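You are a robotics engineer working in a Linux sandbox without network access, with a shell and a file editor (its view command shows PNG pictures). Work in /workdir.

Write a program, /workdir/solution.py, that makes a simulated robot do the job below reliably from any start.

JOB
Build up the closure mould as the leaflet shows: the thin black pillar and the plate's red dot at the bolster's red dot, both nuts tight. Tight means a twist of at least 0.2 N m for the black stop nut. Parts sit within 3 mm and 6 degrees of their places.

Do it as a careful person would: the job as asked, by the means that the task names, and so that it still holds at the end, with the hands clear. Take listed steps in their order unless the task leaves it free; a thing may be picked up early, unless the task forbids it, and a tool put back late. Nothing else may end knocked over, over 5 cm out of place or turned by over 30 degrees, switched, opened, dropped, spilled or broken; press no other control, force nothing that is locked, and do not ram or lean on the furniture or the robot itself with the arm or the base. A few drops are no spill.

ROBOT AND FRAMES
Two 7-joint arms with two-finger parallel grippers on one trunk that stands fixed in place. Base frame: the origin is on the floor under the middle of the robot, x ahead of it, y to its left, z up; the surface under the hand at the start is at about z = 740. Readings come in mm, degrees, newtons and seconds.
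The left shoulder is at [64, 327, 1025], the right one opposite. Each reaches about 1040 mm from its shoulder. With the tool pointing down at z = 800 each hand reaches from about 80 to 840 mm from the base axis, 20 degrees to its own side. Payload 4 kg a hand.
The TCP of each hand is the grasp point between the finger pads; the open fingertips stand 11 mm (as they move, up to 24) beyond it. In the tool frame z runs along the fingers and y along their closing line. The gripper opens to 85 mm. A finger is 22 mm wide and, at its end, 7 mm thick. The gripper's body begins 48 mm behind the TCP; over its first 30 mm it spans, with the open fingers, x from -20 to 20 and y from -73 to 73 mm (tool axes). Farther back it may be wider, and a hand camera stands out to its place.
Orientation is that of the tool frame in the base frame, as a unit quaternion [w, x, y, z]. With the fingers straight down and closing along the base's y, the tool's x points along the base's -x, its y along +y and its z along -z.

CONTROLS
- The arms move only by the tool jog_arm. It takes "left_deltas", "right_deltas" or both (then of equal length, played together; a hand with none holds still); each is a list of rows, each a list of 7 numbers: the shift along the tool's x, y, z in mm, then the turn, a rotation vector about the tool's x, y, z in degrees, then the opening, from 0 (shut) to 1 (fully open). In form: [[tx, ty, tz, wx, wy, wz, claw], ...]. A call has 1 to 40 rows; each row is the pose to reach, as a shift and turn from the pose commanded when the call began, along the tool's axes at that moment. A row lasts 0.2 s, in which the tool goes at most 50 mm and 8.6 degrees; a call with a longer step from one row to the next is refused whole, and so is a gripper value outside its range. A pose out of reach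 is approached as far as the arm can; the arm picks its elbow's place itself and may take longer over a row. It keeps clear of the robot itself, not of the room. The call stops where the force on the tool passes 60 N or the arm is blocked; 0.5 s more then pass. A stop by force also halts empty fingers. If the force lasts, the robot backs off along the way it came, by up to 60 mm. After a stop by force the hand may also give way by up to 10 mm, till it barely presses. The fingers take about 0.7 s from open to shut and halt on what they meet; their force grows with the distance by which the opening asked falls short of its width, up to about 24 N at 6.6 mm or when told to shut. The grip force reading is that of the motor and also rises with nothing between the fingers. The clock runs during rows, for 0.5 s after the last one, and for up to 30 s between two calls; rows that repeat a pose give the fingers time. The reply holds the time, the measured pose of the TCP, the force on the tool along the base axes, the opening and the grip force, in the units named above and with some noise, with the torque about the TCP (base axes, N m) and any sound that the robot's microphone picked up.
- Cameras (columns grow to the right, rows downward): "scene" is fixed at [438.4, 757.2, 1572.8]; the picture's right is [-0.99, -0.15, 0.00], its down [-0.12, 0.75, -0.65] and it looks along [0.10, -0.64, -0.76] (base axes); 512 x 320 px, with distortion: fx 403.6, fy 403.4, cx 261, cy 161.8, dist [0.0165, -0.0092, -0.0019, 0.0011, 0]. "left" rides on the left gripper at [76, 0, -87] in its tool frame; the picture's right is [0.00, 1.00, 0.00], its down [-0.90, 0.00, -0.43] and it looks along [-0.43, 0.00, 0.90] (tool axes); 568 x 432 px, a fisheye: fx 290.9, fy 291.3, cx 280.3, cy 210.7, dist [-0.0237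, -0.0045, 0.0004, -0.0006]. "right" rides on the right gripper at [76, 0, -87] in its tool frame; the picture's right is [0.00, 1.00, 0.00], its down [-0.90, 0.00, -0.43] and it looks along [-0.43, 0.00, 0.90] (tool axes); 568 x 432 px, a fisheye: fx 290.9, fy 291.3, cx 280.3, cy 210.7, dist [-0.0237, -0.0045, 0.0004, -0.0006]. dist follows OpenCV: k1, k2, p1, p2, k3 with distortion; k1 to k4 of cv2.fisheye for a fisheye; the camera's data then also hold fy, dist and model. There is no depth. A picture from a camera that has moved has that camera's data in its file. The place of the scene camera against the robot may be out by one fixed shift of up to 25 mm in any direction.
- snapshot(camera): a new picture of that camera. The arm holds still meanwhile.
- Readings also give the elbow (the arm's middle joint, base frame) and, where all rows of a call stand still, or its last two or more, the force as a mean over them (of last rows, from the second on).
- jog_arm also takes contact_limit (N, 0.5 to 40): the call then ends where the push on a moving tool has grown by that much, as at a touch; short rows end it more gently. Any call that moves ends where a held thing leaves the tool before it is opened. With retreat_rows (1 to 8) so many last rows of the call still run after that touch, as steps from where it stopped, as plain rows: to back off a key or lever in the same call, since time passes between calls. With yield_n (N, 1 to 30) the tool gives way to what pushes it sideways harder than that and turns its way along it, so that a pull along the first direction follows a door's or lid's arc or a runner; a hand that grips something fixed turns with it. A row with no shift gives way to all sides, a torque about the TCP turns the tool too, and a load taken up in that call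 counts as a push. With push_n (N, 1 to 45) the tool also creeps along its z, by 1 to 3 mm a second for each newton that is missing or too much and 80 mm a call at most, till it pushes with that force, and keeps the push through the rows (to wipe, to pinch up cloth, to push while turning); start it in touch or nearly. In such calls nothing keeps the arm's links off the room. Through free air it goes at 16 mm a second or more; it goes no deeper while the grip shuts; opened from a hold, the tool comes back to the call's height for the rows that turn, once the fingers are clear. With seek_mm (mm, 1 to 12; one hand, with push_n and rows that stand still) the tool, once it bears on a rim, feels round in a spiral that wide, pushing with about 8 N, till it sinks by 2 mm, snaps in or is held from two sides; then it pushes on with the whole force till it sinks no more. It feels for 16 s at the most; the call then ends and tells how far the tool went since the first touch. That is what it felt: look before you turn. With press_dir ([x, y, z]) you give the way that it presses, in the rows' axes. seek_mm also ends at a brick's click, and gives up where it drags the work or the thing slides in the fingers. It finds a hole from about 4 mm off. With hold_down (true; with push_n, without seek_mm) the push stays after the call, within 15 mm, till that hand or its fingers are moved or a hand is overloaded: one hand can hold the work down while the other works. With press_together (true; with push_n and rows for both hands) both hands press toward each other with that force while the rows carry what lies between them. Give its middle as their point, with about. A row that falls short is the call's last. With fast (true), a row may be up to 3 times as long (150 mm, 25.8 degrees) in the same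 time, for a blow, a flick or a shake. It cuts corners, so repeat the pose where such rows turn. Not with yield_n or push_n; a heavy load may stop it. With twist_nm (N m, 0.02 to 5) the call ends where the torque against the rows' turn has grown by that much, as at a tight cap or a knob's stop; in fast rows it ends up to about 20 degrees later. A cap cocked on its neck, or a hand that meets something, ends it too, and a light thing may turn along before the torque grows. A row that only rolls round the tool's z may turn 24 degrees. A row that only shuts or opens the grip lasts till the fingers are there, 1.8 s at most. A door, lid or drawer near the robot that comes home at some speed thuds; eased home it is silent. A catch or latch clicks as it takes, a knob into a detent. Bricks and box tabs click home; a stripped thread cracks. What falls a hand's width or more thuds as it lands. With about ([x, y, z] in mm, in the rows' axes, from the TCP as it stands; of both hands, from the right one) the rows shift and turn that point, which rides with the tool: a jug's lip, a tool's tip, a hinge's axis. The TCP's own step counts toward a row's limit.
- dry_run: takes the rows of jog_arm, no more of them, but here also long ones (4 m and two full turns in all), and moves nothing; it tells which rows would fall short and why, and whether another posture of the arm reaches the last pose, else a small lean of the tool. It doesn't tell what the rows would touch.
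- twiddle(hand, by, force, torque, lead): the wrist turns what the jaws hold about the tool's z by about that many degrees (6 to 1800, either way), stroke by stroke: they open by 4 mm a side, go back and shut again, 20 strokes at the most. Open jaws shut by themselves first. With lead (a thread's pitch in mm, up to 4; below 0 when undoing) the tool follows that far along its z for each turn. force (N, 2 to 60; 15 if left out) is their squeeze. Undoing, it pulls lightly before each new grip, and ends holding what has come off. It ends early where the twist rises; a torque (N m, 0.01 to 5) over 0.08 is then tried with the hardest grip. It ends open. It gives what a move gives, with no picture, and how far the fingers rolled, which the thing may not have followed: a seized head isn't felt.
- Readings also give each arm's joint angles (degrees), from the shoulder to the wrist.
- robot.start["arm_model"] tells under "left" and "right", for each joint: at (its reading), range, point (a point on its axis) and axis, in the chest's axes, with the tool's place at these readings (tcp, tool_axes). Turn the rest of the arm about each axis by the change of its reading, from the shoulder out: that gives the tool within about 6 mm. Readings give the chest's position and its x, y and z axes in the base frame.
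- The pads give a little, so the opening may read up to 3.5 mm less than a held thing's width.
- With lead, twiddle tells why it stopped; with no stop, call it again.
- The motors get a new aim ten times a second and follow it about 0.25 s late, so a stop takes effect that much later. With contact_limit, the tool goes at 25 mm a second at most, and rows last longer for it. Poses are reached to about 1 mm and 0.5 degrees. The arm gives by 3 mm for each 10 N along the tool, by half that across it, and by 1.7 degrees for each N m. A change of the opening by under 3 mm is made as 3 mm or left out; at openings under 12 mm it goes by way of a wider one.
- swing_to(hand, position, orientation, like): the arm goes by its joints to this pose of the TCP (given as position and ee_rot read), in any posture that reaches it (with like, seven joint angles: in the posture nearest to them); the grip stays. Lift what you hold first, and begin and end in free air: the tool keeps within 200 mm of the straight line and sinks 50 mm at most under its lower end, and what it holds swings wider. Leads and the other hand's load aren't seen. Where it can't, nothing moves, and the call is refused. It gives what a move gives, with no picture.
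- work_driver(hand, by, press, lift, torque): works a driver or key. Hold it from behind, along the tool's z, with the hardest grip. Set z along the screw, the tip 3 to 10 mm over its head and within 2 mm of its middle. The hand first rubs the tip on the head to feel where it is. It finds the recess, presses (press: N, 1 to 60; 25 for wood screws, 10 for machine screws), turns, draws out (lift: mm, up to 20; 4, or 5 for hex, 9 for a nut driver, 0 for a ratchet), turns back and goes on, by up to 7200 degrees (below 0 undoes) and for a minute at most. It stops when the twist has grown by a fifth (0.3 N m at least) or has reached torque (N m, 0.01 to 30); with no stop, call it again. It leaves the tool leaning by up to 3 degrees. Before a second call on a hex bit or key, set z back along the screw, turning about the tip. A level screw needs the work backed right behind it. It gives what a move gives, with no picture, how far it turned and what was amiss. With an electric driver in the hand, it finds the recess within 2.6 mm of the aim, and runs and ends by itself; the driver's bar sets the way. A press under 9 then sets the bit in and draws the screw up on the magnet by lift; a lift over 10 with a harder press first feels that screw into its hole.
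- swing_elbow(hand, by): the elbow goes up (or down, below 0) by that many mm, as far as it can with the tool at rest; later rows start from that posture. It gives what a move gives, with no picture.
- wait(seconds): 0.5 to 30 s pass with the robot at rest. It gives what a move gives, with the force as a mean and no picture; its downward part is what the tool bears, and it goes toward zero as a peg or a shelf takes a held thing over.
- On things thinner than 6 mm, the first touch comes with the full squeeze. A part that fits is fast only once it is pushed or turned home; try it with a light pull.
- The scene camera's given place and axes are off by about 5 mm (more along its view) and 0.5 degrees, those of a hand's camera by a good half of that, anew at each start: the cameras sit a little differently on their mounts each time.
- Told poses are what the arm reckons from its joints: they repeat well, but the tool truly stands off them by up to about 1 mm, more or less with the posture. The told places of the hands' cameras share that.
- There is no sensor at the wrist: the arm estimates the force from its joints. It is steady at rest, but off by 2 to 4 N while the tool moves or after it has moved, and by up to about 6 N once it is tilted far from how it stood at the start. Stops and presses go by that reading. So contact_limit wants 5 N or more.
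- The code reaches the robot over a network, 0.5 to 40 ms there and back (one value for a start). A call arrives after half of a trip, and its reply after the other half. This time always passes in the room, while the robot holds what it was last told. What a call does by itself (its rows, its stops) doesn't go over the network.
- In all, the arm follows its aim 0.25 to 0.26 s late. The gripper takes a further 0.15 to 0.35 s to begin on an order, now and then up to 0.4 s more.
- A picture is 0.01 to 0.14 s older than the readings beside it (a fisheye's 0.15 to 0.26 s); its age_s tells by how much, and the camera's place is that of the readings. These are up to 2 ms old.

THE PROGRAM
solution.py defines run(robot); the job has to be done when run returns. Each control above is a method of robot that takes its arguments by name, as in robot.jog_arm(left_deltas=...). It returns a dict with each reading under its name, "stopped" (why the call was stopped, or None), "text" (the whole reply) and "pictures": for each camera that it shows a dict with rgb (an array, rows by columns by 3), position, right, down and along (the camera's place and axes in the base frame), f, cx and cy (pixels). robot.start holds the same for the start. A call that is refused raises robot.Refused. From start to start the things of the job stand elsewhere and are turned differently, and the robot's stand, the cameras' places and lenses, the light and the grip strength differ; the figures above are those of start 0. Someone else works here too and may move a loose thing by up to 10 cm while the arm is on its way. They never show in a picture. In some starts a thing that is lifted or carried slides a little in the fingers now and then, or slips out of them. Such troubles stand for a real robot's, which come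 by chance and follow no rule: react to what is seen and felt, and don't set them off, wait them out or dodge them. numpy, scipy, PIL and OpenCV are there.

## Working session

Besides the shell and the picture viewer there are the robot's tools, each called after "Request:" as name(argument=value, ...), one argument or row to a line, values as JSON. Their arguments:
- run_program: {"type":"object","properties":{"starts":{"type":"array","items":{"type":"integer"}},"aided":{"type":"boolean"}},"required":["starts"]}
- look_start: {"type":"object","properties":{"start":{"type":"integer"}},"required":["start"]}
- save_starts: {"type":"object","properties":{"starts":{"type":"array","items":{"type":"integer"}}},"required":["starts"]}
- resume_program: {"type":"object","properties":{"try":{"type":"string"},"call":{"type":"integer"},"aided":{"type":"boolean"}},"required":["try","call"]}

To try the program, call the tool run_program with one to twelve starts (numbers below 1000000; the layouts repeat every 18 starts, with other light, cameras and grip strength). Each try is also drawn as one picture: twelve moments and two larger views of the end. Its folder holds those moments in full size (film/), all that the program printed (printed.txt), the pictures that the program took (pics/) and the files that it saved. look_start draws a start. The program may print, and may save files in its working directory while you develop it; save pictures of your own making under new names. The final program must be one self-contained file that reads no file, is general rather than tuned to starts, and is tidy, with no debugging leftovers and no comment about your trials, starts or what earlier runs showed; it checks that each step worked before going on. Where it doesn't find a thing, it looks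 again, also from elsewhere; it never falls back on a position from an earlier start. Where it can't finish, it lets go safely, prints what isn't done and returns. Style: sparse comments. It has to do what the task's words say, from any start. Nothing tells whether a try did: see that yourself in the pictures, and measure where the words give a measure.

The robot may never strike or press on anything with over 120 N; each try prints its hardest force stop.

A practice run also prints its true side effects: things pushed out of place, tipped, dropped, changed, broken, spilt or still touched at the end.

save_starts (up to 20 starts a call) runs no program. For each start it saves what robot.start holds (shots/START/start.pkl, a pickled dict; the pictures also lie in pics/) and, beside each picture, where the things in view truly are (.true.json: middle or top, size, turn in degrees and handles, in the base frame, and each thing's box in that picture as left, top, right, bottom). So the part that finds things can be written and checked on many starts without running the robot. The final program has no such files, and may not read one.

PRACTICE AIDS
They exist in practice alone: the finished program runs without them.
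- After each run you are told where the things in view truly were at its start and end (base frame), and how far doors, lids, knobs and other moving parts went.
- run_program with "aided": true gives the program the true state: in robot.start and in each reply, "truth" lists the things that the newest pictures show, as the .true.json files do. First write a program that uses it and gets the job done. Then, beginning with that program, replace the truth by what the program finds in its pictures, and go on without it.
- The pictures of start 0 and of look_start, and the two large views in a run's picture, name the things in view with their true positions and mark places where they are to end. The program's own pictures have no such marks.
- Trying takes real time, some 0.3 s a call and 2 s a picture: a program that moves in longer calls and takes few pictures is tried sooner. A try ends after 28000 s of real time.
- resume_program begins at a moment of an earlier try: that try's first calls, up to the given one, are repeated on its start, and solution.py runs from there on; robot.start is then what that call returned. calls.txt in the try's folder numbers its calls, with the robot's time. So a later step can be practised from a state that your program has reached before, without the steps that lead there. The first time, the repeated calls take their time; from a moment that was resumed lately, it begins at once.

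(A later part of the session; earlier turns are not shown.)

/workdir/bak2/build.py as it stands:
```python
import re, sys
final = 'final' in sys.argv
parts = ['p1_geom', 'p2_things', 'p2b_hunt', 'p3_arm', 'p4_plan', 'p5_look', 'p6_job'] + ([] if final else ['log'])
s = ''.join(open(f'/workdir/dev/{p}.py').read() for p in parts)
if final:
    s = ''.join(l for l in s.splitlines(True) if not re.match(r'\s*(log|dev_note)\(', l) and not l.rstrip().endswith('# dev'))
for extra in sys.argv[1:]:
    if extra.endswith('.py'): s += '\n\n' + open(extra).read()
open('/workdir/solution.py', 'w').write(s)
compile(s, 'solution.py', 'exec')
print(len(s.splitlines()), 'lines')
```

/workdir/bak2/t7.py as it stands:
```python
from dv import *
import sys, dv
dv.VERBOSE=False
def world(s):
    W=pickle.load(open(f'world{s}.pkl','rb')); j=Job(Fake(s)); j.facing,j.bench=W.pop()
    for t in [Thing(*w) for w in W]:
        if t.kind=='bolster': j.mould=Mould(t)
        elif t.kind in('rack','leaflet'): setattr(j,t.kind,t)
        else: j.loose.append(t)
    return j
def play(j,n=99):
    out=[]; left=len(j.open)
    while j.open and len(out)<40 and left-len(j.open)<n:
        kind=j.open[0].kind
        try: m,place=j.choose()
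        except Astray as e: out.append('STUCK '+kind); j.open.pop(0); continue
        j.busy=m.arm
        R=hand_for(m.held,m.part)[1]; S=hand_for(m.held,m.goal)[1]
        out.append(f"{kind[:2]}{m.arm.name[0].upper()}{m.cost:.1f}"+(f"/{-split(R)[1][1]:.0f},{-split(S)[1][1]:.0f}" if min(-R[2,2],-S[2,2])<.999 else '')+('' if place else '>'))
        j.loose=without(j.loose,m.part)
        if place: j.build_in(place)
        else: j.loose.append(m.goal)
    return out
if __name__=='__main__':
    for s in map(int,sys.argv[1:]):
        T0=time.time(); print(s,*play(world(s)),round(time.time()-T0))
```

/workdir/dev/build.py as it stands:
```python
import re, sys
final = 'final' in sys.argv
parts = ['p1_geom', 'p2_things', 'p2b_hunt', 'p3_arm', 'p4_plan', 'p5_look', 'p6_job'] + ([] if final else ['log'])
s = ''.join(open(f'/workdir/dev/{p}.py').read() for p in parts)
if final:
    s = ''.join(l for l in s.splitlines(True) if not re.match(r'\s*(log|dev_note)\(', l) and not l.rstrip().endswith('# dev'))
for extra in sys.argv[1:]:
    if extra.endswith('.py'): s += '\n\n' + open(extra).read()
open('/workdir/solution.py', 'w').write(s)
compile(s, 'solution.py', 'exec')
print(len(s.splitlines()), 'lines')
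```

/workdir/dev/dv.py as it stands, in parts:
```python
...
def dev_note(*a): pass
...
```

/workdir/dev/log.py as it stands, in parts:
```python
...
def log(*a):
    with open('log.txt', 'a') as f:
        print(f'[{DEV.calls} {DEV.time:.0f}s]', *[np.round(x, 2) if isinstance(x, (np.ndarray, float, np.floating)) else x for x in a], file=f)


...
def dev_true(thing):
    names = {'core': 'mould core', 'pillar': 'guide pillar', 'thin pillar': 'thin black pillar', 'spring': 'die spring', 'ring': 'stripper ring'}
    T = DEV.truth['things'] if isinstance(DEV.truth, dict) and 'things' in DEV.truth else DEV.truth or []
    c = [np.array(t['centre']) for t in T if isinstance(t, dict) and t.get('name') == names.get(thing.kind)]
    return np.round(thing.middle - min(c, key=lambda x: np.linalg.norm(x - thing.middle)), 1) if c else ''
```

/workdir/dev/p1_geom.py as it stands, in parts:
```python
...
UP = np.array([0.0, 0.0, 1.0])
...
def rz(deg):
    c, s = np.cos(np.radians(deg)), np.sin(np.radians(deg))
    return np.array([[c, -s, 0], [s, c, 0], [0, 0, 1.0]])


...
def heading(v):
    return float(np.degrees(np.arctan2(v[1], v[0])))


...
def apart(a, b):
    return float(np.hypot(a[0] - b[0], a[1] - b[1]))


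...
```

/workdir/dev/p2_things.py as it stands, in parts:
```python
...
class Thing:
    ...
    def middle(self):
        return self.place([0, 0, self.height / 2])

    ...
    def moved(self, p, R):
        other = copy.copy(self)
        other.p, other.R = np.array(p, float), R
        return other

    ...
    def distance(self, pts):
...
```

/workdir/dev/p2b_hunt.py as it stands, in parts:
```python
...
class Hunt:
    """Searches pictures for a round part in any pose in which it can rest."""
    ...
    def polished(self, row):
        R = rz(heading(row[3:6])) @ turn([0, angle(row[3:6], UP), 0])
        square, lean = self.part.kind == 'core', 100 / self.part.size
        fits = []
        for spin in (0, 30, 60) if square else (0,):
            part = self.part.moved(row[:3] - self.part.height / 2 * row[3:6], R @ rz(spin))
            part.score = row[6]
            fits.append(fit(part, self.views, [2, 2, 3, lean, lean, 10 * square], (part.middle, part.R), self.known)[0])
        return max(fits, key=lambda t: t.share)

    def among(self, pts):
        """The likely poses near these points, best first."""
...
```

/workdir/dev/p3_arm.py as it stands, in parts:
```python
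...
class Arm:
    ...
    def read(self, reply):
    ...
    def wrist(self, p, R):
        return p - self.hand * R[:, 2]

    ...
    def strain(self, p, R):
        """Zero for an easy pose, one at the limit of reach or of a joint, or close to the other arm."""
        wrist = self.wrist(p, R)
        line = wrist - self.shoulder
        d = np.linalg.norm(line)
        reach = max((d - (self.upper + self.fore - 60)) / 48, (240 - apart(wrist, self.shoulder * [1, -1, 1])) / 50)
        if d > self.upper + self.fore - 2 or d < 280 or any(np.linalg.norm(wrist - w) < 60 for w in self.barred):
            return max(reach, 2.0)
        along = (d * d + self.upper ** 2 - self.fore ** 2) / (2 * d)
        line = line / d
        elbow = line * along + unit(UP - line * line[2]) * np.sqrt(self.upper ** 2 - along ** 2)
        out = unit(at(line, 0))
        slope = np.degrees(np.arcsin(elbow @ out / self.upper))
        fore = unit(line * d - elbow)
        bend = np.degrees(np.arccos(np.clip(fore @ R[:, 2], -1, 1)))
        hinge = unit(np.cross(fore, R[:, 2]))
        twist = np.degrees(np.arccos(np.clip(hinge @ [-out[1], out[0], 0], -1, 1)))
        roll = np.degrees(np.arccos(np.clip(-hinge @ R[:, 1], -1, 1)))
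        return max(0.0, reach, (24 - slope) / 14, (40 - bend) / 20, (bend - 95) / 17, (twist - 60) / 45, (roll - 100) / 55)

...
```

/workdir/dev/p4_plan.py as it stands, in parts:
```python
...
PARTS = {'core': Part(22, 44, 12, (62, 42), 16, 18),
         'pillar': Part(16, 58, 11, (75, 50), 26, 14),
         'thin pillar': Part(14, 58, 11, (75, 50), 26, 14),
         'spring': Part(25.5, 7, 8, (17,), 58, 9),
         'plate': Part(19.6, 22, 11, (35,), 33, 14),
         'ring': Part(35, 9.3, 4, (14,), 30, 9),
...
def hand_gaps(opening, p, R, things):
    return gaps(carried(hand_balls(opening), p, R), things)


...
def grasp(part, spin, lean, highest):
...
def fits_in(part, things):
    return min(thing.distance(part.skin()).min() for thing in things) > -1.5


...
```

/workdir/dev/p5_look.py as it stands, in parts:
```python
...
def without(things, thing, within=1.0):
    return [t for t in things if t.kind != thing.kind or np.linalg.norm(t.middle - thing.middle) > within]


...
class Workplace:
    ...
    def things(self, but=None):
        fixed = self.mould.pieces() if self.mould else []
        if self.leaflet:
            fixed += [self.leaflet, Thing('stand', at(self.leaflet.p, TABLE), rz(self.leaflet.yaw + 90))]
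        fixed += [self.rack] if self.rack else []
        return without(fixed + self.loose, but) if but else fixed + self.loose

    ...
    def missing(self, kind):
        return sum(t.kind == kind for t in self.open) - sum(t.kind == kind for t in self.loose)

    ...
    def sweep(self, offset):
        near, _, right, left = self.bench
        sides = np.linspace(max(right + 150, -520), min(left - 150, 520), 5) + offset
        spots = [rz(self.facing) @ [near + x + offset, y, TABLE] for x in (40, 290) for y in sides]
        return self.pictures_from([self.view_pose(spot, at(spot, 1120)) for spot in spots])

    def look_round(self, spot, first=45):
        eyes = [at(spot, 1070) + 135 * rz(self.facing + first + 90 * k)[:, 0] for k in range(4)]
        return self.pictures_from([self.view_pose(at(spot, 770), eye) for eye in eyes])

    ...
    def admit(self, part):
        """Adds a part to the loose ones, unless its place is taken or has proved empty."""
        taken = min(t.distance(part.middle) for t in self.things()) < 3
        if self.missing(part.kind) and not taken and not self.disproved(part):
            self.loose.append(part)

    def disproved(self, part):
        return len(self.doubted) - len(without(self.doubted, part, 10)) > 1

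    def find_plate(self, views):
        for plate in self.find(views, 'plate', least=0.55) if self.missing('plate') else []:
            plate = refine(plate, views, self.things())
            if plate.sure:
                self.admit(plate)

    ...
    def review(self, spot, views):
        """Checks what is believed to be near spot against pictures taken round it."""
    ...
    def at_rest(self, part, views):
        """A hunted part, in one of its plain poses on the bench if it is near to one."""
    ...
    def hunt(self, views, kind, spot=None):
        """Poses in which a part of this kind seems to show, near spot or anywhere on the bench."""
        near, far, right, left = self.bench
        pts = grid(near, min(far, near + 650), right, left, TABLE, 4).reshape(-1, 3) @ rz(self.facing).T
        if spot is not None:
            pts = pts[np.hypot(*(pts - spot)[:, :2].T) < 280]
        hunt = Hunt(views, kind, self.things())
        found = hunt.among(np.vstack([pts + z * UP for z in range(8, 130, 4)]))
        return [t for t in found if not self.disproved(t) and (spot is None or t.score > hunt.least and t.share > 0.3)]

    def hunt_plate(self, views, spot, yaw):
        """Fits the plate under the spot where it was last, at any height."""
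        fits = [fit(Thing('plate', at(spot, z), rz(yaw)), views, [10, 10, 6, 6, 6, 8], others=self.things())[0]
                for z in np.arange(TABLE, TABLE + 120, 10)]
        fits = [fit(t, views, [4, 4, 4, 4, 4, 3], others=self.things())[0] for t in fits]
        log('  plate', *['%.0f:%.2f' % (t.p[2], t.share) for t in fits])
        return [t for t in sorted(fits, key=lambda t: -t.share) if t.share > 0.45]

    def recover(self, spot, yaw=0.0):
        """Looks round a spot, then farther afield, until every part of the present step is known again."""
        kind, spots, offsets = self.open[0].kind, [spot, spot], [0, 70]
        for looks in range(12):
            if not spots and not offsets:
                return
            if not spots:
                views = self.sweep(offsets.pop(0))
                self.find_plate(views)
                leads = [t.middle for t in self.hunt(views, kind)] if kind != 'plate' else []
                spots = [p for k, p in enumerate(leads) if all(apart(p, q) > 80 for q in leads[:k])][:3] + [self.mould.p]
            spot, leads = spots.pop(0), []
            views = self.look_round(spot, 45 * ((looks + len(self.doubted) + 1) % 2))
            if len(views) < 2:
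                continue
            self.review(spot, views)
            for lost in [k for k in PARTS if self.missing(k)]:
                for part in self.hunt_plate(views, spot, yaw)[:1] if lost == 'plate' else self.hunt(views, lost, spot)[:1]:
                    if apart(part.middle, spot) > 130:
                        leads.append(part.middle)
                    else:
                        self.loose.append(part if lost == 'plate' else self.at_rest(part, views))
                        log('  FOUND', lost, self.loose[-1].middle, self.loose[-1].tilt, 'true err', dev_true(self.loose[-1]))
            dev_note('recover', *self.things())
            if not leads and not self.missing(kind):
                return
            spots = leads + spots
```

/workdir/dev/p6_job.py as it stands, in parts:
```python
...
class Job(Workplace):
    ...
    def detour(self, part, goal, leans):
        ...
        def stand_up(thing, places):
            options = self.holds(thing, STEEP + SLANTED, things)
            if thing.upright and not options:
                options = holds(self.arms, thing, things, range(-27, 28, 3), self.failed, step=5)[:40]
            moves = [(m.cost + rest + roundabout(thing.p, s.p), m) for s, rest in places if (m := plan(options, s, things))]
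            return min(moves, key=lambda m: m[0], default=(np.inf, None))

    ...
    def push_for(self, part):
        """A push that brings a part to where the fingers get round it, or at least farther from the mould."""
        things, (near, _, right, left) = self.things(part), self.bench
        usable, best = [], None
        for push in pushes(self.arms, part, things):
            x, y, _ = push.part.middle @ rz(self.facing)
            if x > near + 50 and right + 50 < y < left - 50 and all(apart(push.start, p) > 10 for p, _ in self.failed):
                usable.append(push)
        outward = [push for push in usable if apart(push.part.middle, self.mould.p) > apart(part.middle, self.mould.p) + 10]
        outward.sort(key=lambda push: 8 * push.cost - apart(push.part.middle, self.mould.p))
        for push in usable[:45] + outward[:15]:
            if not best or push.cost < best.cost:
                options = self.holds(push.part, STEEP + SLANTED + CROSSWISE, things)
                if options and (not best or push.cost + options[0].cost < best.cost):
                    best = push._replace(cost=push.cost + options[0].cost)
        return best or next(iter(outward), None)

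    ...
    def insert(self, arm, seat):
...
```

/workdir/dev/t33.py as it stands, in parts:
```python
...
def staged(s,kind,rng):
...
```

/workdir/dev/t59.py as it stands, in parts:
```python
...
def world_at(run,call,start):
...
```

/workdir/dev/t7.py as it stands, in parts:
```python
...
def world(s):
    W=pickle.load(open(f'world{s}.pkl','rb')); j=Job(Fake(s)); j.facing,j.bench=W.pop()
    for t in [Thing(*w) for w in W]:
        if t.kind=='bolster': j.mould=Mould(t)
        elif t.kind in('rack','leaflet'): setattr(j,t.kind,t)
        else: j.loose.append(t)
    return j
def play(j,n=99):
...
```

```bash
cd /workdir/dev; cat t33.py; cat > t60.py <<'E'
from t59 import *
j=world_at('022_start135',203,135); t=[t for t in j.loose if t.kind=='plate'][0]; th=j.things(t)
a=j.arms[0]; print(a.upper,a.fore,a.hand,a.shoulder)
b=heading(t.p-a.shoulder)
for lean in (0,12,24,30,36,40,45,50,54,60):
    spin=b-t.yaw
    p,R=grasp(t,spin,lean,35)
    print(lean,p.round(),round(a.strain(p,R),2),round(a.strain(p+90*UP,R),2),hand_gaps(32,p,R,th).round(1)[:1],hand_gaps(32,p,R,[t]).round(1), np.linalg.norm(a.wrist(p,R)-a.shoulder).round())
E
python t60.py; grep -n "MOVE\|ASTRAY\|seen\|FOUND" ../runs/022_start135/log.txt | sed -n 1,200p | tail -40 | cut -c1-250
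```

```text
from t7 import *
cv2.setNumThreads(1)
def staged(s,kind,rng):
    j=world(s)
    for k,places,z in STEPS:
        n=len(places) if k!=kind else rng.integers(len(places))
        for _ in range(n):
            c=sorted([t for t in j.loose if t.kind==k],key=lambda t:apart(t.p,j.mould.p))
            j.loose=without(j.loose,c[0]); j.build_in(j.open[0])
        if k==kind: break
    return j
def case(i):
    rng=np.random.default_rng(i); s=(i*7%18)
    kind=['core','pillar','spring','nut','core','pillar','thin pillar','ring'][(i//18)%8]
    j=staged(s,kind,rng)
    part=sorted([t for t in j.loose if t.kind==kind],key=lambda t:apart(t.p,j.mould.p))[0]
    j.loose=without(j.loose,part); th=j.things()
    for _ in range(200):
        u=max(0,rng.uniform(-.5,1)); c=part.middle*(1-u)+u*j.mould.p
        c=c[:2]+rng.normal(size=2)*(90 if kind!='ring' else 30)
        tilt=LYING[kind] if kind!='ring' else rng.choice([0,180,90],p=[.4,.5,.1])
        t=pose_on_table(kind,*c,rng.uniform(0,360),tilt)
        gap=lambda t:min(o.distance(t.skin()).min() for o in th)
        want=rng.uniform(0,25)*(gap(t)<0)
        for k in range(20):
            if gap(t)>want: break
            t=max((t.moved(t.p+3*rz(a)[:,0],t.R) for a in range(0,360,45)),key=gap)
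        x,y,_=t.middle@rz(j.facing)
        if gap(t)>0 and x>j.bench[0]+15: break
    # the other parts of this kind are left where they are, but only this one may be taken
    others=[o for o in j.loose if o.kind==kind]
    for o in others: o.kind=o.kind+' '
    j.loose.append(t); j.weighed=list(j.loose)
    return j,t,gap(t)
def one(i):
    j,t,g=case(i); T0=time.time(); out=[]; ok=False
    for n in range(6):
        try: m,place=j.choose()
        except Astray as e: out.append('STUCK'); break
        j.busy=m.arm
        j.loose=[o for o in j.loose if o.kind!=t.kind]
        if isinstance(m,Push):
            out.append(f'push{np.linalg.norm(m.shift):.0f}/{angle(m.shift,t.R[:,2]):.0f}:{m.cost:.1f}'); j.loose.append(m.part); continue
        out.append(('skew%d'%m.swing if m.swing is not None else '')+('in' if place else 'lay' if m.goal.tilt>45 else 'stand')+f'{m.cost:.1f}')
        if place: ok=True; break
        j.loose.append(m.goal)
    return ok,f"{i} w{(i*7%18)} {t.kind} t{t.tilt:.0f} ({t.middle[0]:.0f},{t.middle[1]:.0f}) far{min(apart(t.middle,a.shoulder) for a in j.arms):.0f} gap{g:.0f} "+' '.join(out)+f' {time.time()-T0:.0f}s',out
if __name__=='__main__':
    import multiprocessing as mp
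    sel=range(int(sys.argv[1]),int(sys.argv[2])) if sys.argv[1]!='-' else list(map(int,sys.argv[2:]))
    n=0; lens=[]
    with mp.Pool(2) as p:
        for ok,l,out in p.imap(one,sel):
            n+=ok; lens.append(len(out))
            if not ok or len(out)>3 or 'push' in l or sys.argv[1]=='-': print(l,flush=True)
    print(n,'of',len(sel),np.bincount(lens))
420.74412651871927 314.4661508016403 309.5004038769578 [  60.   330.  1024.9]
0 [1035.  248.  786.] 6.37 6.59 [22.8] [22.8  6.4] 981.0
12 [1032.  248.  788.] 4.97 5.19 [22.9] [22.9  6.2] 914.0
24 [1030.  248.  787.] 3.61 3.8 [21.5] [21.5  6.2] 848.0
30 [1028.  248.  786.] 2.96 3.13 [21.] [21.   6.2] 818.0
36 [1027.  248.  786.] 2.37 2.5 [20.7] [20.7  6.2] 789.0
40 [1026.  248.  785.] 2.0 2.1 [20.5] [20.5  6.2] 771.0
45 [1026.  248.  784.] 2.0 2.0 [20.4] [20.4  6.2] 750.0
50 [1025.  248.  783.] 1.19 1.2 [20.4] [20.4  6.2] 732.0
54 [1024.  248.  783.] 1.12 0.89 [20.5] [20.5  6.2] 720.0
60 [1023.  249.  782.] 1.83 1.55 [20.7] [20.7  6.2] 704.0
246:[164 360s]   seen spring [-0.87 -0.29 -0.03] 0.67 true err [ 0.  -0.7 -0.3]
263:[175 381s] MOVE spring left [765.39  92.97 751.65] tilt 0.0 to [636.83 344.82 792.01] 0.0 cost 1.09 final True swing None pick -15.0 [  0. -12.  -0.] put 59.99 [  0. -12.   0.]
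266:[177 385s]   seen spring [-0.95  0.48 -0.03] 0.48 true err [ 0.4  0.5 -0.4]
283:[188 408s] MOVE plate left [987.74 281.39 761.86] tilt 0.0 to [314.67 920.94 740.  ] 0.0 cost 5.11 final False swing None pick 7.12 [ -0. -45.   0.] put 14.99 [ -0. -45.   0.]
286:[190 412s]   seen plate [-0.73  0.04 -0.1 ] 0.79 true err 
292:[195 422s] ASTRAY the fingers did not close on the plate
302:[203 430s] MOVE push plate left [1104.41  228.96  761.47] [ 75.34 -20.19   0.  ] 5.26
309:[208 460s] ASTRAY the plate had to be pushed clear
319:[216 469s] MOVE push plate left [1122.63  221.45  761.62] [ 62.79 -16.82   0.  ] 5.04
326:[221 495s] ASTRAY the plate had to be pushed clear
336:[229 504s] MOVE push plate left [1113.4   224.14  761.52] [ 50.23 -13.46   0.  ] 4.44
343:[234 525s] ASTRAY the plate had to be pushed clear
353:[242 533s] MOVE push plate left [1114.64  226.88  761.6 ] [ 37.67 -10.09   0.  ] 4.07
360:[247 553s] ASTRAY the plate had to be pushed clear
370:[255 560s] ASTRAY there is no way to take the plate to its place
380:[263 577s] ASTRAY there is no way to take the plate to its place
391:[271 593s]   FOUND plate [1090.87  234.74  761.22] 0.42 true err 
392:[271 593s] ASTRAY there is no way to take the plate to its place
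403:[279 620s]   FOUND plate [1090.83  234.96  760.78] 0.58 true err 
404:[279 620s] MOVE push plate left [1120.07  219.65  760.78] [ 34.55 -18.1    0.  ] 5.8
411:[284 649s] ASTRAY the plate had to be pushed clear
419:[290 656s] ASTRAY there is no way to take the plate to its place
429:[298 671s] ASTRAY there is no way to take the plate to its place
440:[306 687s]   FOUND plate [1102.39  233.77  760.97] 0.47 true err 
441:[306 687s] ASTRAY there is no way to take the plate to its place
452:[314 708s]   FOUND plate [1102.37  233.44  760.9 ] 0.48 true err 
453:[314 708s] ASTRAY there is no way to take the plate to its place
464:[322 731s]   FOUND plate [1102.53  233.72  760.67] 0.62 true err 
465:[322 731s] ASTRAY there is no way to take the plate to its place
476:[330 754s]   FOUND plate [1102.57  233.64  760.7 ] 0.6 true err 
477:[330 754s] ASTRAY there is no way to take the plate to its place
488:[338 774s]   FOUND plate [1102.48  233.49  760.88] 0.55 true err 
489:[338 774s] ASTRAY there is no way to take the plate to its place
500:[346 796s]   FOUND plate [1102.26  233.53  761.38] 0.45 true err 
501:[346 796s] ASTRAY there is no way to take the plate to its place
512:[354 820s]   FOUND plate [1102.34  233.55  761.2 ] 0.47 true err 
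513:[354 820s] ASTRAY there is no way to take the plate to its place
524:[362 845s]   FOUND plate [1102.46  233.57  761.01] 0.48 true err 
525:[362 845s] ASTRAY there is no way to take the plate to its place
536:[370 871s]   FOUND plate [1102.37  233.57  760.62] 0.62 true err 
```

```bash
cd /workdir/dev; cat t7.py | head -40; cat > t61.py <<'E'
from t59 import *
for s in range(18):
    j=world(s)
    d=sorted([(round(min(apart(t.middle,a.shoulder) for a in j.arms)),t.kind) for t in j.loose],reverse=True)
    print(s,j.facing,round(min(apart(j.mould.p,a.shoulder) for a in j.arms)),d[:5])
E
python t61.py; grep -h "searched" ../runs/*/log.txt | awk '{print}' | cut -c1-120 | tail -40
```

```text
from dv import *
import sys, dv
dv.VERBOSE=False
def world(s):
    W=pickle.load(open(f'world{s}.pkl','rb')); j=Job(Fake(s)); j.facing,j.bench=W.pop()
    for t in [Thing(*w) for w in W]:
        if t.kind=='bolster': j.mould=Mould(t)
        elif t.kind in('rack','leaflet'): setattr(j,t.kind,t)
        else: j.loose.append(t)
    return j
def play(j,n=99):
    out=[]; left=len(j.open)
    while j.open and len(out)<40 and left-len(j.open)<n:
        kind=j.open[0].kind
        try: m,place=j.choose()
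        except Astray as e: out.append('STUCK '+kind); j.open.pop(0); continue
        j.busy=m.arm; kind=m.part.kind
        if isinstance(m,Push):
            out.append('push'); j.loose=without(j.loose,m.part.moved(m.part.p-m.shift,m.part.R),10)+[m.part]; continue
        R=hand_for(m.held,m.part)[1]; S=hand_for(m.held,m.goal)[1]
        out.append(f"{kind[:2]}{m.arm.name[0].upper()}{m.cost:.1f}"+(f"/{-split(R)[1][1]:.0f},{-split(S)[1][1]:.0f}" if min(-R[2,2],-S[2,2])<.999 else '')+('' if place else '>'))
        j.loose=without(j.loose,m.part)
        if place: j.build_in(place)
        else: j.loose.append(m.goal)
    return out
if __name__=='__main__':
    for s in map(int,sys.argv[1:]):
        T0=time.time(); j=world(s); print(s,round(time.time()-T0),*play(j),round(time.time()-T0))
0 1.0 635 [(730, 'core'), (683, 'plate'), (679, 'pillar'), (663, 'thin pillar'), (658, 'spring')]
1 0.0 651 [(715, 'ring'), (704, 'pillar'), (686, 'thin pillar'), (671, 'pillar'), (661, 'pillar')]
2 0.0 699 [(916, 'spring'), (794, 'core'), (695, 'plate'), (692, 'pillar'), (678, 'thin pillar')]
3 -45.0 444 [(673, 'core'), (652, 'pillar'), (629, 'core'), (626, 'nut'), (622, 'pillar')]
4 0.0 573 [(685, 'core'), (682, 'spring'), (637, 'spring'), (625, 'spring'), (624, 'pillar')]
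5 0.0 573 [(698, 'core'), (661, 'spring'), (656, 'plate'), (640, 'pillar'), (627, 'thin pillar')]
6 0.0 589 [(717, 'core'), (662, 'core'), (653, 'core'), (621, 'plate'), (597, 'pillar')]
7 0.0 701 [(774, 'spring'), (736, 'pillar'), (714, 'pillar'), (695, 'thin pillar'), (692, 'spring')]
8 0.0 615 [(744, 'spring'), (718, 'core'), (636, 'plate'), (634, 'core'), (598, 'ring')]
9 45.0 564 [(928, 'plate'), (814, 'ring'), (795, 'ring'), (744, 'spring'), (716, 'core')]
10 0.0 589 [(712, 'core'), (650, 'plate'), (619, 'pillar'), (603, 'pillar'), (590, 'thin pillar')]
11 0.0 540 [(696, 'core'), (665, 'spring'), (655, 'plate'), (641, 'spring'), (597, 'pillar')]
12 0.0 591 [(725, 'core'), (709, 'ring'), (640, 'core'), (619, 'core'), (603, 'plate')]
13 0.0 587 [(706, 'ring'), (653, 'core'), (642, 'spring'), (621, 'core'), (615, 'pillar')]
14 0.0 573 [(676, 'plate'), (673, 'spring'), (629, 'core'), (628, 'pillar'), (622, 'thin pillar')]
15 0.0 702 [(834, 'spring'), (721, 'pillar'), (710, 'thin pillar'), (706, 'plate'), (704, 'pillar')]
16 0.0 585 [(809, 'core'), (625, 'pillar'), (622, 'plate'), (618, 'spring'), (618, 'pillar')]
17 -1.0 630 [(836, 'ring'), (641, 'pillar'), (639, 'core'), (630, 'thin pillar'), (624, 'plate')]
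[88 213s]   searched core [ 12.55 -48.7    0.03] 0.6 0.22
[202 379s]   searched spring [-15.96 -61.42  -0.04] 0.99 0.72
[38 112s]   searched core [ 1.26  0.28 -0.04] 0.85 0.36
[61 158s]   searched core [0.02 0.26 0.14] 0.8 0.48
[291 616s]   searched ring [-40.24 -40.29  -0.07] 0.92 0.63
[201 410s]   searched spring [92.91  6.07 -0.04] 0.98 0.76
[241 497s]   searched ring [-0.06 -1.52  0.04] 0.99 0.39
[284 572s]   searched ring [-0.45 -1.32  0.  ] 0.99 0.42
[121 296s]   searched core [-1.42  0.68 -0.13] 0.81 0.44
[276 569s]   searched ring [ 0.78 -0.97 -0.02] 1.0 0.39
[277 556s]   searched ring [0.68 0.55 0.08] 1.0 0.52
[386 789s]   searched nut [ 1.17 -0.78  0.01] 0.88 0.38
[59 145s]   searched core [-0.43  0.54 -0.1 ] 0.81 0.34
[290 601s]   searched ring [ 38.29 -70.8   -0.22] 1.0 0.53
[299 628s]   searched ring [  7.25 -13.43  -0.  ] 1.0 0.53
[38 133s]   searched core [-0.58 -0.8  -0.27] 0.74 0.37
[51 156s]   searched core [ 0.14  0.2  -0.16] 0.81 0.43
```

```bash
cd /workdir/dev; export OMP_NUM_THREADS=1 OPENBLAS_NUM_THREADS=1
python - <<'E'
import re
s=open('p3_arm.py').read()
s=s.replace("""        return max(0.0, reach, (24 - slope) / 14, (40 - bend) / 20, (bend - 95) / 17, (twist - 60) / 45, (roll - 100) / 55)""",
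"""        straight = (40 - bend) / (20 + 30 * max(reach - 0.6, 0))
        return max(0.0, reach, straight, (24 - slope) / 14, (bend - 95) / 17, (twist - 60) / 45, (roll - 100) / 55)""")
open('p3_arm.py','w').write(s)
s=open('p6_job.py').read()
s=s.replace("range(-27, 28, 3), self.failed, step=5)[:40]","range(-60, 61, 3), self.failed, step=5)[:40]")
s=s.replace("""        outward = [push for push in usable if apart(push.part.middle, self.mould.p) > apart(part.middle, self.mould.p) + 10]
""","""        outward = [push for push in usable if apart(part.middle, self.mould.p) + 10 < apart(push.part.middle, self.mould.p) < 350]
""")
open('p6_job.py','w').write(s)
E
python build.py; cat > t62.py <<'E'
from t59 import *
def one(c):
    s,kind,dist,az=c
    j=staged(s,kind,np.random.default_rng(0)); j.weighed=list(j.loose)
    t=max((t for t in j.loose if t.kind==kind),key=lambda t:min(apart(t.middle,a.shoulder) for a in j.arms))
    a=min(j.arms,key=lambda a:apart(t.middle,a.shoulder))
    n=t.moved(t.p+dist*rz(heading(t.p-a.shoulder)+az)[:,0],t.R)
    j.loose=without(j.loose,t)
    if not fits_in(n,j.things()): return c,'blocked'
    for o in j.loose:
        if o.kind==kind: o.kind+=' '
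    j.loose.append(n); j.weighed=list(j.loose); T0=time.time()
    return c,round(apart(n.p,a.shoulder)),play(j,1),round(time.time()-T0)
if __name__=='__main__':
    import multiprocessing as mp
    j=world_at('022_start135',203,135); print(play(j,1))
    cs=[(s,k,d,az) for s,k in((9,'plate'),(2,'spring')) for d in(0,30,50,70,100) for az in((0,45,-45,90,-90) if d else (0,))]
    with mp.Pool(2) as p:
        for r in p.imap(one,cs): print(*r,flush=True)
E
timeout 550 python t62.py
```

```text
1953 lines
['plL7.0/54,54>', 'plL0.2']
(9, 'plate', 0, 0) 928 ['plL5.1/45,45>', 'plL0.2'] 1
(9, 'plate', 30, 0) 958 ['plL7.0/54,54>', 'plL0.2'] 1
(9, 'plate', 30, 45) 950 ['plL6.8/54,54>', 'plL0.2'] 1
(9, 'plate', 30, -45) 950 ['plL6.6/54,54>', 'plL0.2'] 1
(9, 'plate', 30, 90) 929 ['plL5.2/45,45>', 'plL0.2'] 1
(9, 'plate', 30, -90) 929 ['plL5.2/45,45>', 'plL0.2'] 1
(9, 'plate', 50, 0) 978 ['plL7.0/54,54>', 'plL0.2'] 1
(9, 'plate', 50, 45) 964 ['plL6.3/51,51>', 'plL0.2'] 1
(9, 'plate', 50, -45) 964 ['plL6.9/54,54>', 'plL0.2'] 1
(9, 'plate', 50, 90) 930 ['plL5.1/45,45>', 'plL0.2'] 1
(9, 'plate', 50, -90) 930 ['plL5.2/45,45>', 'plL0.2'] 1
(9, 'plate', 70, 0) 998 ['STUCK plate'] 12
(9, 'plate', 70, 45) 979 ['plL7.3/54,54>', 'plL0.2'] 1
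(9, 'plate', 70, -45) 979 ['plL7.0/54,54>', 'plL0.2'] 1
(9, 'plate', 70, 90) 931 ['plL5.1/45,45>', 'plL0.2'] 1
(9, 'plate', 70, -90) blocked
(9, 'plate', 100, 0) 1028 ['STUCK plate'] 6
(9, 'plate', 100, 45) 1001 ['STUCK plate'] 9
(9, 'plate', 100, -45) 1001 ['STUCK plate'] 12
(9, 'plate', 100, 90) 934 ['plL5.1/45,45>', 'plL0.2'] 1
(9, 'plate', 100, -90) 934 ['plL5.2/45,45>', 'plL0.2'] 1
(2, 'spring', 0, 0) 632 ['spR0.2'] 0
(2, 'spring', 30, 0) 662 ['spR0.2'] 0
(2, 'spring', 30, 45) 653 ['spR0.2'] 0
(2, 'spring', 30, -45) 653 ['spR0.2'] 0
(2, 'spring', 30, 90) 632 ['spR0.3'] 0
(2, 'spring', 30, -90) 632 ['spR0.2'] 0
(2, 'spring', 50, 0) 682 ['spR0.4'] 0
(2, 'spring', 50, 45) 668 ['spR0.3'] 0
(2, 'spring', 50, -45) 668 ['spR0.3'] 0
(2, 'spring', 50, 90) 634 ['spR0.3'] 0
(2, 'spring', 50, -90) 634 ['spR0.2'] 0
(2, 'spring', 70, 0) 702 ['spR0.5/5,5'] 0
(2, 'spring', 70, 45) 683 ['spR0.6'] 0
(2, 'spring', 70, -45) 683 ['spR0.4/5,5'] 0
(2, 'spring', 70, 90) blocked
(2, 'spring', 70, -90) 636 ['spR0.2'] 0
(2, 'spring', 100, 0) 732 ['spR0.9/12,12'] 0
(2, 'spring', 100, 45) blocked
(2, 'spring', 100, -45) 706 ['spR0.6/5,5'] 0
(2, 'spring', 100, 90) blocked
(2, 'spring', 100, -90) 640 ['spR0.2'] 0
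```

```bash
cd /workdir/dev; cat mkresume.py; grep -n "hunt\|ASTRAY\|DROPPED\|FOUND\|recover" ../runs/022_start139/log.txt | cut -c1-260 | tail -24; python mkresume.py 022_start135 203 135 && python build.py resume.py
```

```text
"""python mkresume.py RUN CALL START -> resume.py (dev only): carries on from the world noted at that call."""
from t7 import *
import base64, zlib
run,call,start=sys.argv[1],int(sys.argv[2]),int(sys.argv[3])
r=Run(run); W=[ts for c,tag,ts in r.notes if tag in('recover','stock') and c<=call][-1]
w=world(start%18); S=dict(Fake(start).start); 
mounts={p[1]:p[5] for p in r.pics.values()}
S['pictures']={n:dict(json.load(open(f'{r.d}/pics/000_{n}.json')),rgb=cv2.imread(f'{r.d}/pics/000_{n}.png')[...,::-1].copy()) for n in ('left','right','scene')} if os.path.exists(f'{r.d}/pics/000_left.png') else S['pictures']
blob=base64.b64encode(zlib.compress(pickle.dumps((S,[(t.kind,t.p,t.R) for t in W],w.facing,w.bench,mounts)))).decode()
open('resume.py','w').write(f'''
def run(robot):
    import pickle, zlib, base64
    S, W, facing, bench, mounts = pickle.loads(zlib.decompress(base64.b64decode("{blob}")))
    now = robot.start
    robot = Counted(robot)
    robot.start = S
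    j = Job(robot)
    robot.start = now
    j.facing, j.bench = facing, bench
    for arm in j.arms:
        arm.read(robot.wait(seconds=0.5))
        arm.mount = mounts[arm.name]
    j.busy = min(j.arms, key=lambda a: -apart(a.p, j.parking(a)[0]))
    W = [Thing(*t) for t in W]
    j.mould = Mould(W[0])
    for t in W[1:]:
        if t.kind in ('rack', 'leaflet'): setattr(j, t.kind, t)
        elif t.kind == 'stand': pass
        elif t.p[2] > 760 and j.mould.distance(t.p) < 40:
            j.build_in(min(j.open, key=lambda o: np.linalg.norm(o.out_of(j.mould.p, j.mould.R).p - t.p)))
        else: j.loose.append(t)
    for arm in j.arms: arm.unfold = (lambda f, first=[1]: lambda *a: first.pop() if first else f(*a))(arm.unfold, [1])
    j.survey = lambda: None
    try:
        j.work()
    except Exception as reason:
        log('FAILED', __import__('traceback').format_exc())
        print('Stopped', reason)
    j.withdraw()
''')
498:[333 866s] DROPPED nut [544.27 111.36 805.72]
500:[334 868s] ASTRAY the nut slipped out of the fingers
517:[343 889s]   hunt nut 6266 0.32+0.72(560,53,761 t158)
532:[351 914s]   hunt nut 3481 0.31+0.50(560,50,762 t168)
555:[372 959s]   hunt nut 25028
566:[380 992s]   hunt nut 3502 0.31+0.84(559,53,761 t159)
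589:[401 1037s]   hunt nut 24636
602:[410 1081s]   hunt nut 2951 0.40+0.85(558,53,760 t158) 0.33+0.63(561,47,762 t164) 0.36+0.40(562,50,760 t4) 0.31+0.34(558,48,760 t22) 0.29+0.33(561,52,761 t7)
1985 lines
```

Request:
resume_program(
  try="022_start135",
  call=203,
  aided=true,
)

```text
start 135: the program ran to its end; ended at 1273 s after 183 calls; force stops 0; side effects: none; picture: runs/023_start135/film.png
truly, at the start (base frame, mm): thin black pillar middle [437.0, 685.0, 787.0], turned -27.0 degrees; die spring middle [764.0, 93.0, 752.0], turned 111.0 degrees; guide pillar middle [483.0, 662.0, 787.0], turned -27.0 degrees; die spring middle [767.0, 395.0, 752.0], turned -47.0 degrees; guide pillar middle [345.0, 733.0, 787.0], turned -27.0 degrees; die spring middle [754.0, 242.0, 752.0], turned -50.0 degrees; guide pillar middle [391.0, 709.0, 787.0], turned -27.0 degrees; die spring middle [710.0, 310.0, 752.0], turned -167.0 degrees; mould core middle [309.0, 514.0, 776.0], turned -104.0 degrees; stripper ring middle [587.0, 267.0, 748.0], turned -92.0 degrees; mould core middle [298.0, 619.0, 776.0], turned -132.0 degrees; stripper ring middle [869.0, 238.0, 748.0], turned -104.0 degrees; mould core middle [502.0, 548.0, 776.0], turned 18.0 degrees; stripper ring middle [705.0, 155.0, 748.0], turned 121.0 degrees; mould core middle [757.0, 489.0, 776.0], turned -23.0 degrees; stripper ring middle [816.0, 69.0, 748.0], turned 125.0 degrees
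truly, at the end (base frame, mm): thin black pillar middle [529.0, 453.0, 808.0], turned -57.0 degrees; die spring middle [637.0, 346.0, 804.0], turned -174.0 degrees; guide pillar middle [637.0, 345.0, 808.0], turned -57.0 degrees; die spring middle [702.0, 409.0, 804.0], turned -62.0 degrees; guide pillar middle [702.0, 410.0, 808.0], turned -87.0 degrees; guide pillar middle [594.0, 517.0, 808.0], turned -58.0 degrees; die spring middle [530.0, 452.0, 804.0], turned -152.0 degrees; mould core middle [658.0, 427.0, 812.0], turned -136.0 degrees; stripper ring middle [573.0, 435.0, 827.0], turned -77.0 degrees; mould core middle [611.0, 474.0, 812.0], turned -135.0 degrees; stripper ring middle [658.0, 427.0, 827.0], turned -60.0 degrees; mould core middle [573.0, 436.0, 812.0], turned 44.0 degrees; stripper ring middle [612.0, 474.0, 827.0], turned -165.0 degrees; mould core middle [620.0, 389.0, 812.0], turned -45.0 degrees; stripper ring middle [619.0, 389.0, 827.0], turned -115.0 degrees; stripper plate middle [616.0, 431.0, 838.0], turned -45.0 degrees
```

```bash
cd /workdir/dev; cat ../runs/023_start135/printed.txt; sed -n 1,40p ../runs/023_start135/log.txt | cut -c1-260
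```

```text
[1 432s]   text wait 
[2 433s]   text wait 
[2 433s] BUILT core [-33. -27.  36.]
[2 433s] BUILT core [-33.  27.  36.]
[2 433s] BUILT core [33. 27. 36.]
[2 433s] BUILT core [ 33. -27.  36.]
[2 433s] BUILT pillar [-76.   46.   26.5]
[2 433s] BUILT pillar [76.  46.  26.5]
[2 433s] BUILT pillar [ 76.  -46.   26.5]
[2 433s] BUILT thin pillar [-76.  -46.   26.5]
[2 433s] BUILT spring [-76. -46.  52.]
[2 433s] BUILT spring [-76.  46.  52.]
[2 433s] BUILT spring [76. 46. 52.]
[2 433s] BUILT spring [ 76. -46.  52.]
[2 433s] MOVE plate left [1034.86  247.59  761.47] tilt 0.0 to [321.28 914.34 740.  ] 0.0 cost 7.0 final False swing None pick -7.02 [ -0. -54.  -0.] put -0.01 [ -0. -54.  -0.]
[2 433s]   route [ 50.     0.     1.02 117.62]
[3 436s]     mv l 9  to [970.  255.6 918. ] err [-0.1  0.3  0. ] [-0.2 -0.4 -0. ] F [ 1.  -1.3 -3. ] w 49.1 q [ 3 62 -3 51 -4 13  8] 
[4 436s]   seen plate [-0.31  0.16  0.08] 0.88 true err 
[5 439s]     mv l 8  to [1024.   249.1  888. ] err [-0.9 -0.6  0.5] [-0.2 -0.2 -0. ] F [ 1.3 -2.2 -2.5] w 39.4 q [ 4 76 -1 26 -4 25  6] 
[6 440s]     mv l 2  to [1024.   249.1  888. ] err [ 0.  -0.4  0. ] [-0.2 -0.2 -0. ] F [ 1.9 -2.8 -3.4] w 39.4 q [ 4 76 -1 25 -4 25  6] 
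[7 445s]     mv l 23 {'contact_limit': 9} to [1024.   249.1  782.8] err [-0.2  0.  -0.4] [-0.2 -0.2 -0. ] F [ 1.3 -1.7 -1.2] w 39.4 q [ 4 85 -2 24 -5 17  8] 
[8 446s]     mv l 2  to [1023.9  249.1  782.7] err [-0.1  0.  -0.2] [-0.  -0.1  0. ] F [ 1.8 -1.4 -1. ] w 19.9 q [ 4 85 -2 24 -5 17  8] 
[9 453s]     mv l 25 {'contact_limit': 15} to [910.  218.1 782.6] err [-0.4  1.3 -0.2] [-0.  0.  0.] F [-0.3 -2.2 -3.4] w 19.9 q [  7  67  -1  69  -6 -10   7] 
[10 454s]     mv l 6  to [909.9 218.5 832.6] err [-0.1  0.8  0.6] [0.  0.3 0. ] F [ 0.7 -2.9 -8.6] w 19.9 q [ 7 62  0 70 -7 -5  6] 
[10 454s]   route [240.   150.     1.09  78.08]
[10 454s]   lowered [1060 1067 1067 1067 1067 1067 1067 1067 1067 1060 1044 1004  964  932  948  964  964  964  940  924  908  892  876  860  844  828  828  828  828  828  828  828  828  828] from 1067
[11 464s]     mv l 40  to [598.9 729.2 884.2] err [1.1 0.3 2.3] [ 0.   0.1 -0.2] F [ 0.6 -1.9 -6.6] w 19.9 q [-86  62 -57  93   0  11  66] 
[12 469s]     mv l 18  to [310.5 914.3 827.5] err [-0.5 -0.2 -1.2] [ 0.3 -0.2 -0. ] F [ 1.  -1.4 -6.9] w 19.9 q [-116   77  -61   74    6   45   88] 
[13 469s]   in hand plate [ 0.4  0.4 -0.5] [0.3 0.7] 0.52 * [ 0.1  0.1 -0.9] [0.3 0.5] 0.47  [ 0.5  0.4 -0.5] [0.5 0.7] 0.55   true err 
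[14 471s]     mv l 8 {'contact_limit': 9} to [311.  914.9 794. ] err [ 0.5 -0.5 -0.5] [0.2 0.1 0.3] F [ 1.6 -0.5 -7.9] w 19.9 q [-116   80  -60   73    7   44   90] 
[15 474s]     mv l 15 {'contact_limit': 5} to [311.  914.9 776. ] err [0.3 0.  6. ] [ 0.1 -0.1  0.2] F [ 1.8 -1.8 -4.8] w 19.9 q [-116   81  -59   73    7   44   91] stopped in row 12 (left hand): the force on the tool changed by as much as was asked; the comm
[15 474s]   set down [ 0.28  0.01 -1.  ]
[16 476s]     mv l 2  to [311.3 914.9 782. ] err [-0.1  0.1  0.1] [0. 0. 0.] F [ 2.7 -2.  -1.7] w 27.3 q [-116   81  -59   73    7   44   91] 
[17 477s]     mv l 6  to [311.3 914.9 837. ] err [-0.4 -1.   0.2] [0. 0. 0.] F [-0.2 -1.9 -2.5] w 27.3 q [-116   76  -61   74    5   46   88] 
[17 477s] MOVE plate left [321.67 914.45 761.5 ] tilt 0.0 to [615.64 431.09 816.71] 0.0 cost 0.22 final True swing None pick 44.99 [0. 0. 0.] put 44.99 [ 0.  0. -0.]
[17 477s]   route [ 0.    0.    0.52 36.76]
[18 482s]     mv l 14  to [321.7 914.4 858. ] err [-0.1 -0.3 -0.2] [-0.   0.1 -0.2] F [-1.   0.2  0.9] w 49.1 q [-70  55 -11  54   9  72  16] 
[19 482s]   seen plate [ 1.02  0.03 -0.69] 0.73 true err 
[20 483s]     mv l 4  to [322.7 914.5 828. ] err [-0.2 -0.4  0.1] [-0.2  0.2 -0. ] F [ 1.3 -0.6 -1.2] w 39.4 q [-70  57 -10  56   9  68  16] 
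[21 486s]     mv l 10 {'contact_limit': 9} to [322.7 914.5 785.5] err [ 0.1  0.  -0.2] [-0.2  0.2 -0. ] F [ 0.5 -0.8 -0.1] w 39.4 q [-70  60 -10  58   9  63  15] 
```

```bash
cd /workdir/dev; python - <<'E'
s=open('p5_look.py').read()
s=s.replace("""        found = hunt.among(np.vstack([pts + z * UP for z in range(8, 130, 4)]))
        return [t for t in found if not self.disproved(t) and (spot is None or t.score > hunt.least and t.share > 0.3)]
""","""        return [t for t in hunt.among(np.vstack([pts + z * UP for z in range(8, 130, 4)])) if not self.disproved(t)]
""")
s=s.replace("""        hunt = Hunt(views, kind, self.things())
        return [t for t in hunt.among(np.vstack([pts + z * UP for z in range(8, 130, 4)])) if not self.disproved(t)]
""","""        found = Hunt(views, kind, self.things()).among(np.vstack([pts + z * UP for z in range(8, 130, 4)]))
        return [t for t in found if not self.disproved(t)]
""")
old=s[s.index("    def recover(self"):]
new='''    def find_lost(self, views, kind, spot, yaw):
        """The part of this kind that clearly shows near spot, if any, and those that show only faintly."""
        if kind == 'plate':
            return self.hunt_plate(views, spot, yaw)[:1], []
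        found = self.hunt(views, kind, spot)
        return [self.at_rest(t, views) for t in found if t.sure][:1], [t for t in found if t.share > 0.6]

    def recover(self, spot, yaw=0.0):
        """Looks round a spot, then farther afield, until every part of the present step is known again."""
        kind, spots, offsets, doubtful = self.open[0].kind, [spot, spot], [0, 70], []
        for looks in range(12):
            if not spots and not offsets:
                break
            if not spots:
                views = self.sweep(offsets.pop(0))
                self.find_plate(views)
                leads = [t.middle for t in self.hunt(views, kind)] if kind != 'plate' else []
                spots = [p for k, p in enumerate(leads) if all(apart(p, q) > 80 for q in leads[:k])][:3] + [self.mould.p]
            spot, leads = spots.pop(0), []
            views = self.look_round(spot, 45 * ((looks + len(self.doubted) + 1) % 2))
            if len(views) < 2:
                continue
            self.review(spot, views)
            for lost in [k for k in PARTS if self.missing(k)]:
                clear, faint = self.find_lost(views, lost, spot, yaw)
                doubtful += [t for t in faint if t.kind == kind]
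                for part in clear:
                    if apart(part.middle, spot) > 130:
                        leads.append(part.middle)
                    else:
                        self.loose.append(part)
                        log('  FOUND', lost, self.loose[-1].middle, self.loose[-1].tilt, 'true err', dev_true(self.loose[-1]))
            dev_note('recover', *self.things())
            if not leads and not self.missing(kind):
                return
            spots = leads + spots
        for part in sorted(doubtful, key=lambda t: -t.score - t.share):
            self.admit(part)
        dev_note('recover', *self.things())
'''
s=s.replace(old,new)
open('p5_look.py','w').write(s)
s=open('p2b_hunt.py').read()
s=s.replace("""        return max(fits, key=lambda t: t.share)

    def among""","""        part = max(fits, key=lambda t: t.share)
        part.sure = part.score > self.least and part.share > 0.3
        return part

    def among""")
open('p2b_hunt.py','w').write(s)
E
python - <<'E'
import sys; sys.path.insert(0,'/workdir/dev')
from t59 import *
j=world_at('022_start139',343,139)
print([ (t.kind,t.middle.round()) for t in j.loose], j.mould.p, j.mould.yaw, [o.kind for o in j.open])
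print(min(t.distance(np.array([560.,53,761])) for t in j.things()), (np.array([560.,53,761])-j.mould.p)@j.mould.R)
E
```

```text
[] [589.92 -79.66 739.96] -90.1797391005874 ['nut']
15.985582230463896 [-132.56  -30.33   21.04]
```

```bash
cd /workdir/dev; python - <<'E'
s=open('p5_look.py').read()
s=s.replace("""        return [self.at_rest(t, views) for t in found if t.sure][:1], [t for t in found if t.share > 0.6]
""","""        clear = [t for t in found if t.sure][:1]
        return [self.at_rest(t, views) for t in clear], [t for t in found if t.share > 0.6]
""")
open('p5_look.py','w').write(s)
E
python mkresume.py 022_start139 343 139 && python build.py resume.py
```

```text
1999 lines
```

Request:
resume_program(
  try="022_start139",
  call=343,
  aided=true,
)

```text
start 139: the program ran to its end; ended at 3128 s after 768 calls; force stops 0; side effects: none; picture: runs/024_start139/film.png
truly, at the start (base frame, mm): thin black pillar middle [618.0, 145.0, 787.0], turned -79.0 degrees; die spring middle [505.0, -274.0, 752.0], turned 153.0 degrees; guide pillar middle [628.0, 94.0, 787.0], turned -79.0 degrees; die spring middle [528.0, -360.0, 752.0], turned -178.0 degrees; guide pillar middle [599.0, 247.0, 787.0], turned -79.0 degrees; die spring middle [460.0, -406.0, 752.0], turned -54.0 degrees; guide pillar middle [609.0, 196.0, 787.0], turned -79.0 degrees; die spring middle [675.0, -510.0, 752.0], turned -89.0 degrees; mould core middle [681.0, 354.0, 776.0], turned 112.0 degrees; stripper ring middle [454.0, -97.0, 748.0], turned 15.0 degrees; mould core middle [468.0, 32.0, 776.0], turned 157.0 degrees; stripper ring middle [451.0, -490.0, 748.0], turned -120.0 degrees; mould core middle [507.0, 147.0, 776.0], turned -19.0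 degrees; stripper ring middle [702.0, -41.0, 748.0], turned -48.0 degrees; mould core middle [707.0, 238.0, 776.0], turned -87.0 degrees; stripper ring middle [597.0, -576.0, 748.0], turned -113.0 degrees
truly, at the end (base frame, mm): thin black pillar middle [544.0, -4.0, 809.0], turned -94.0 degrees; die spring middle [637.0, -156.0, 804.0], turned 108.0 degrees; guide pillar middle [636.0, -156.0, 808.0], turned -94.0 degrees; guide pillar middle [544.0, -156.0, 809.0], turned -109.0 degrees; die spring middle [544.0, -156.0, 804.0], turned 8.0 degrees; guide pillar middle [636.0, -4.0, 809.0], turned -90.0 degrees; mould core middle [563.0, -47.0, 812.0], turned 91.0 degrees; stripper ring middle [618.0, -47.0, 827.0], turned 16.0 degrees; mould core middle [617.0, -113.0, 812.0], turned -179.0 degrees; stripper ring middle [617.0, -113.0, 827.0], turned -120.0 degrees; mould core middle [563.0, -113.0, 812.0], turned 0.0 degrees; stripper ring middle [564.0, -113.0, 827.0], turned -33.0 degrees; mould core middle [617.0, -47.0, 812.0], turned -90.0 degrees; stripper ring middle [563.0, -47.0, 827.0], turned -98.0 degrees; stripper plate middle [591.0, -80.0, 838.0], turned -90.0 degrees; black stop nut middle [560.0, 53.0, 761.0], turned -68.0 degrees
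Looking again: no nut is at hand.
Looking again: there is no way to take the nut to its place.
Looking again: there is no way to take the nut to its place.
Looking again: no nut is at hand.
Looking again: there is no way to take the nut to its place.
Looking again: there is no way to take the nut to its place.
Looking again: no nut is at hand.
Looking again: there is no way to take the nut to its place.
Looking again: there is no way to take the nut to its place.
Stopped a nut cannot be brought into its place
```

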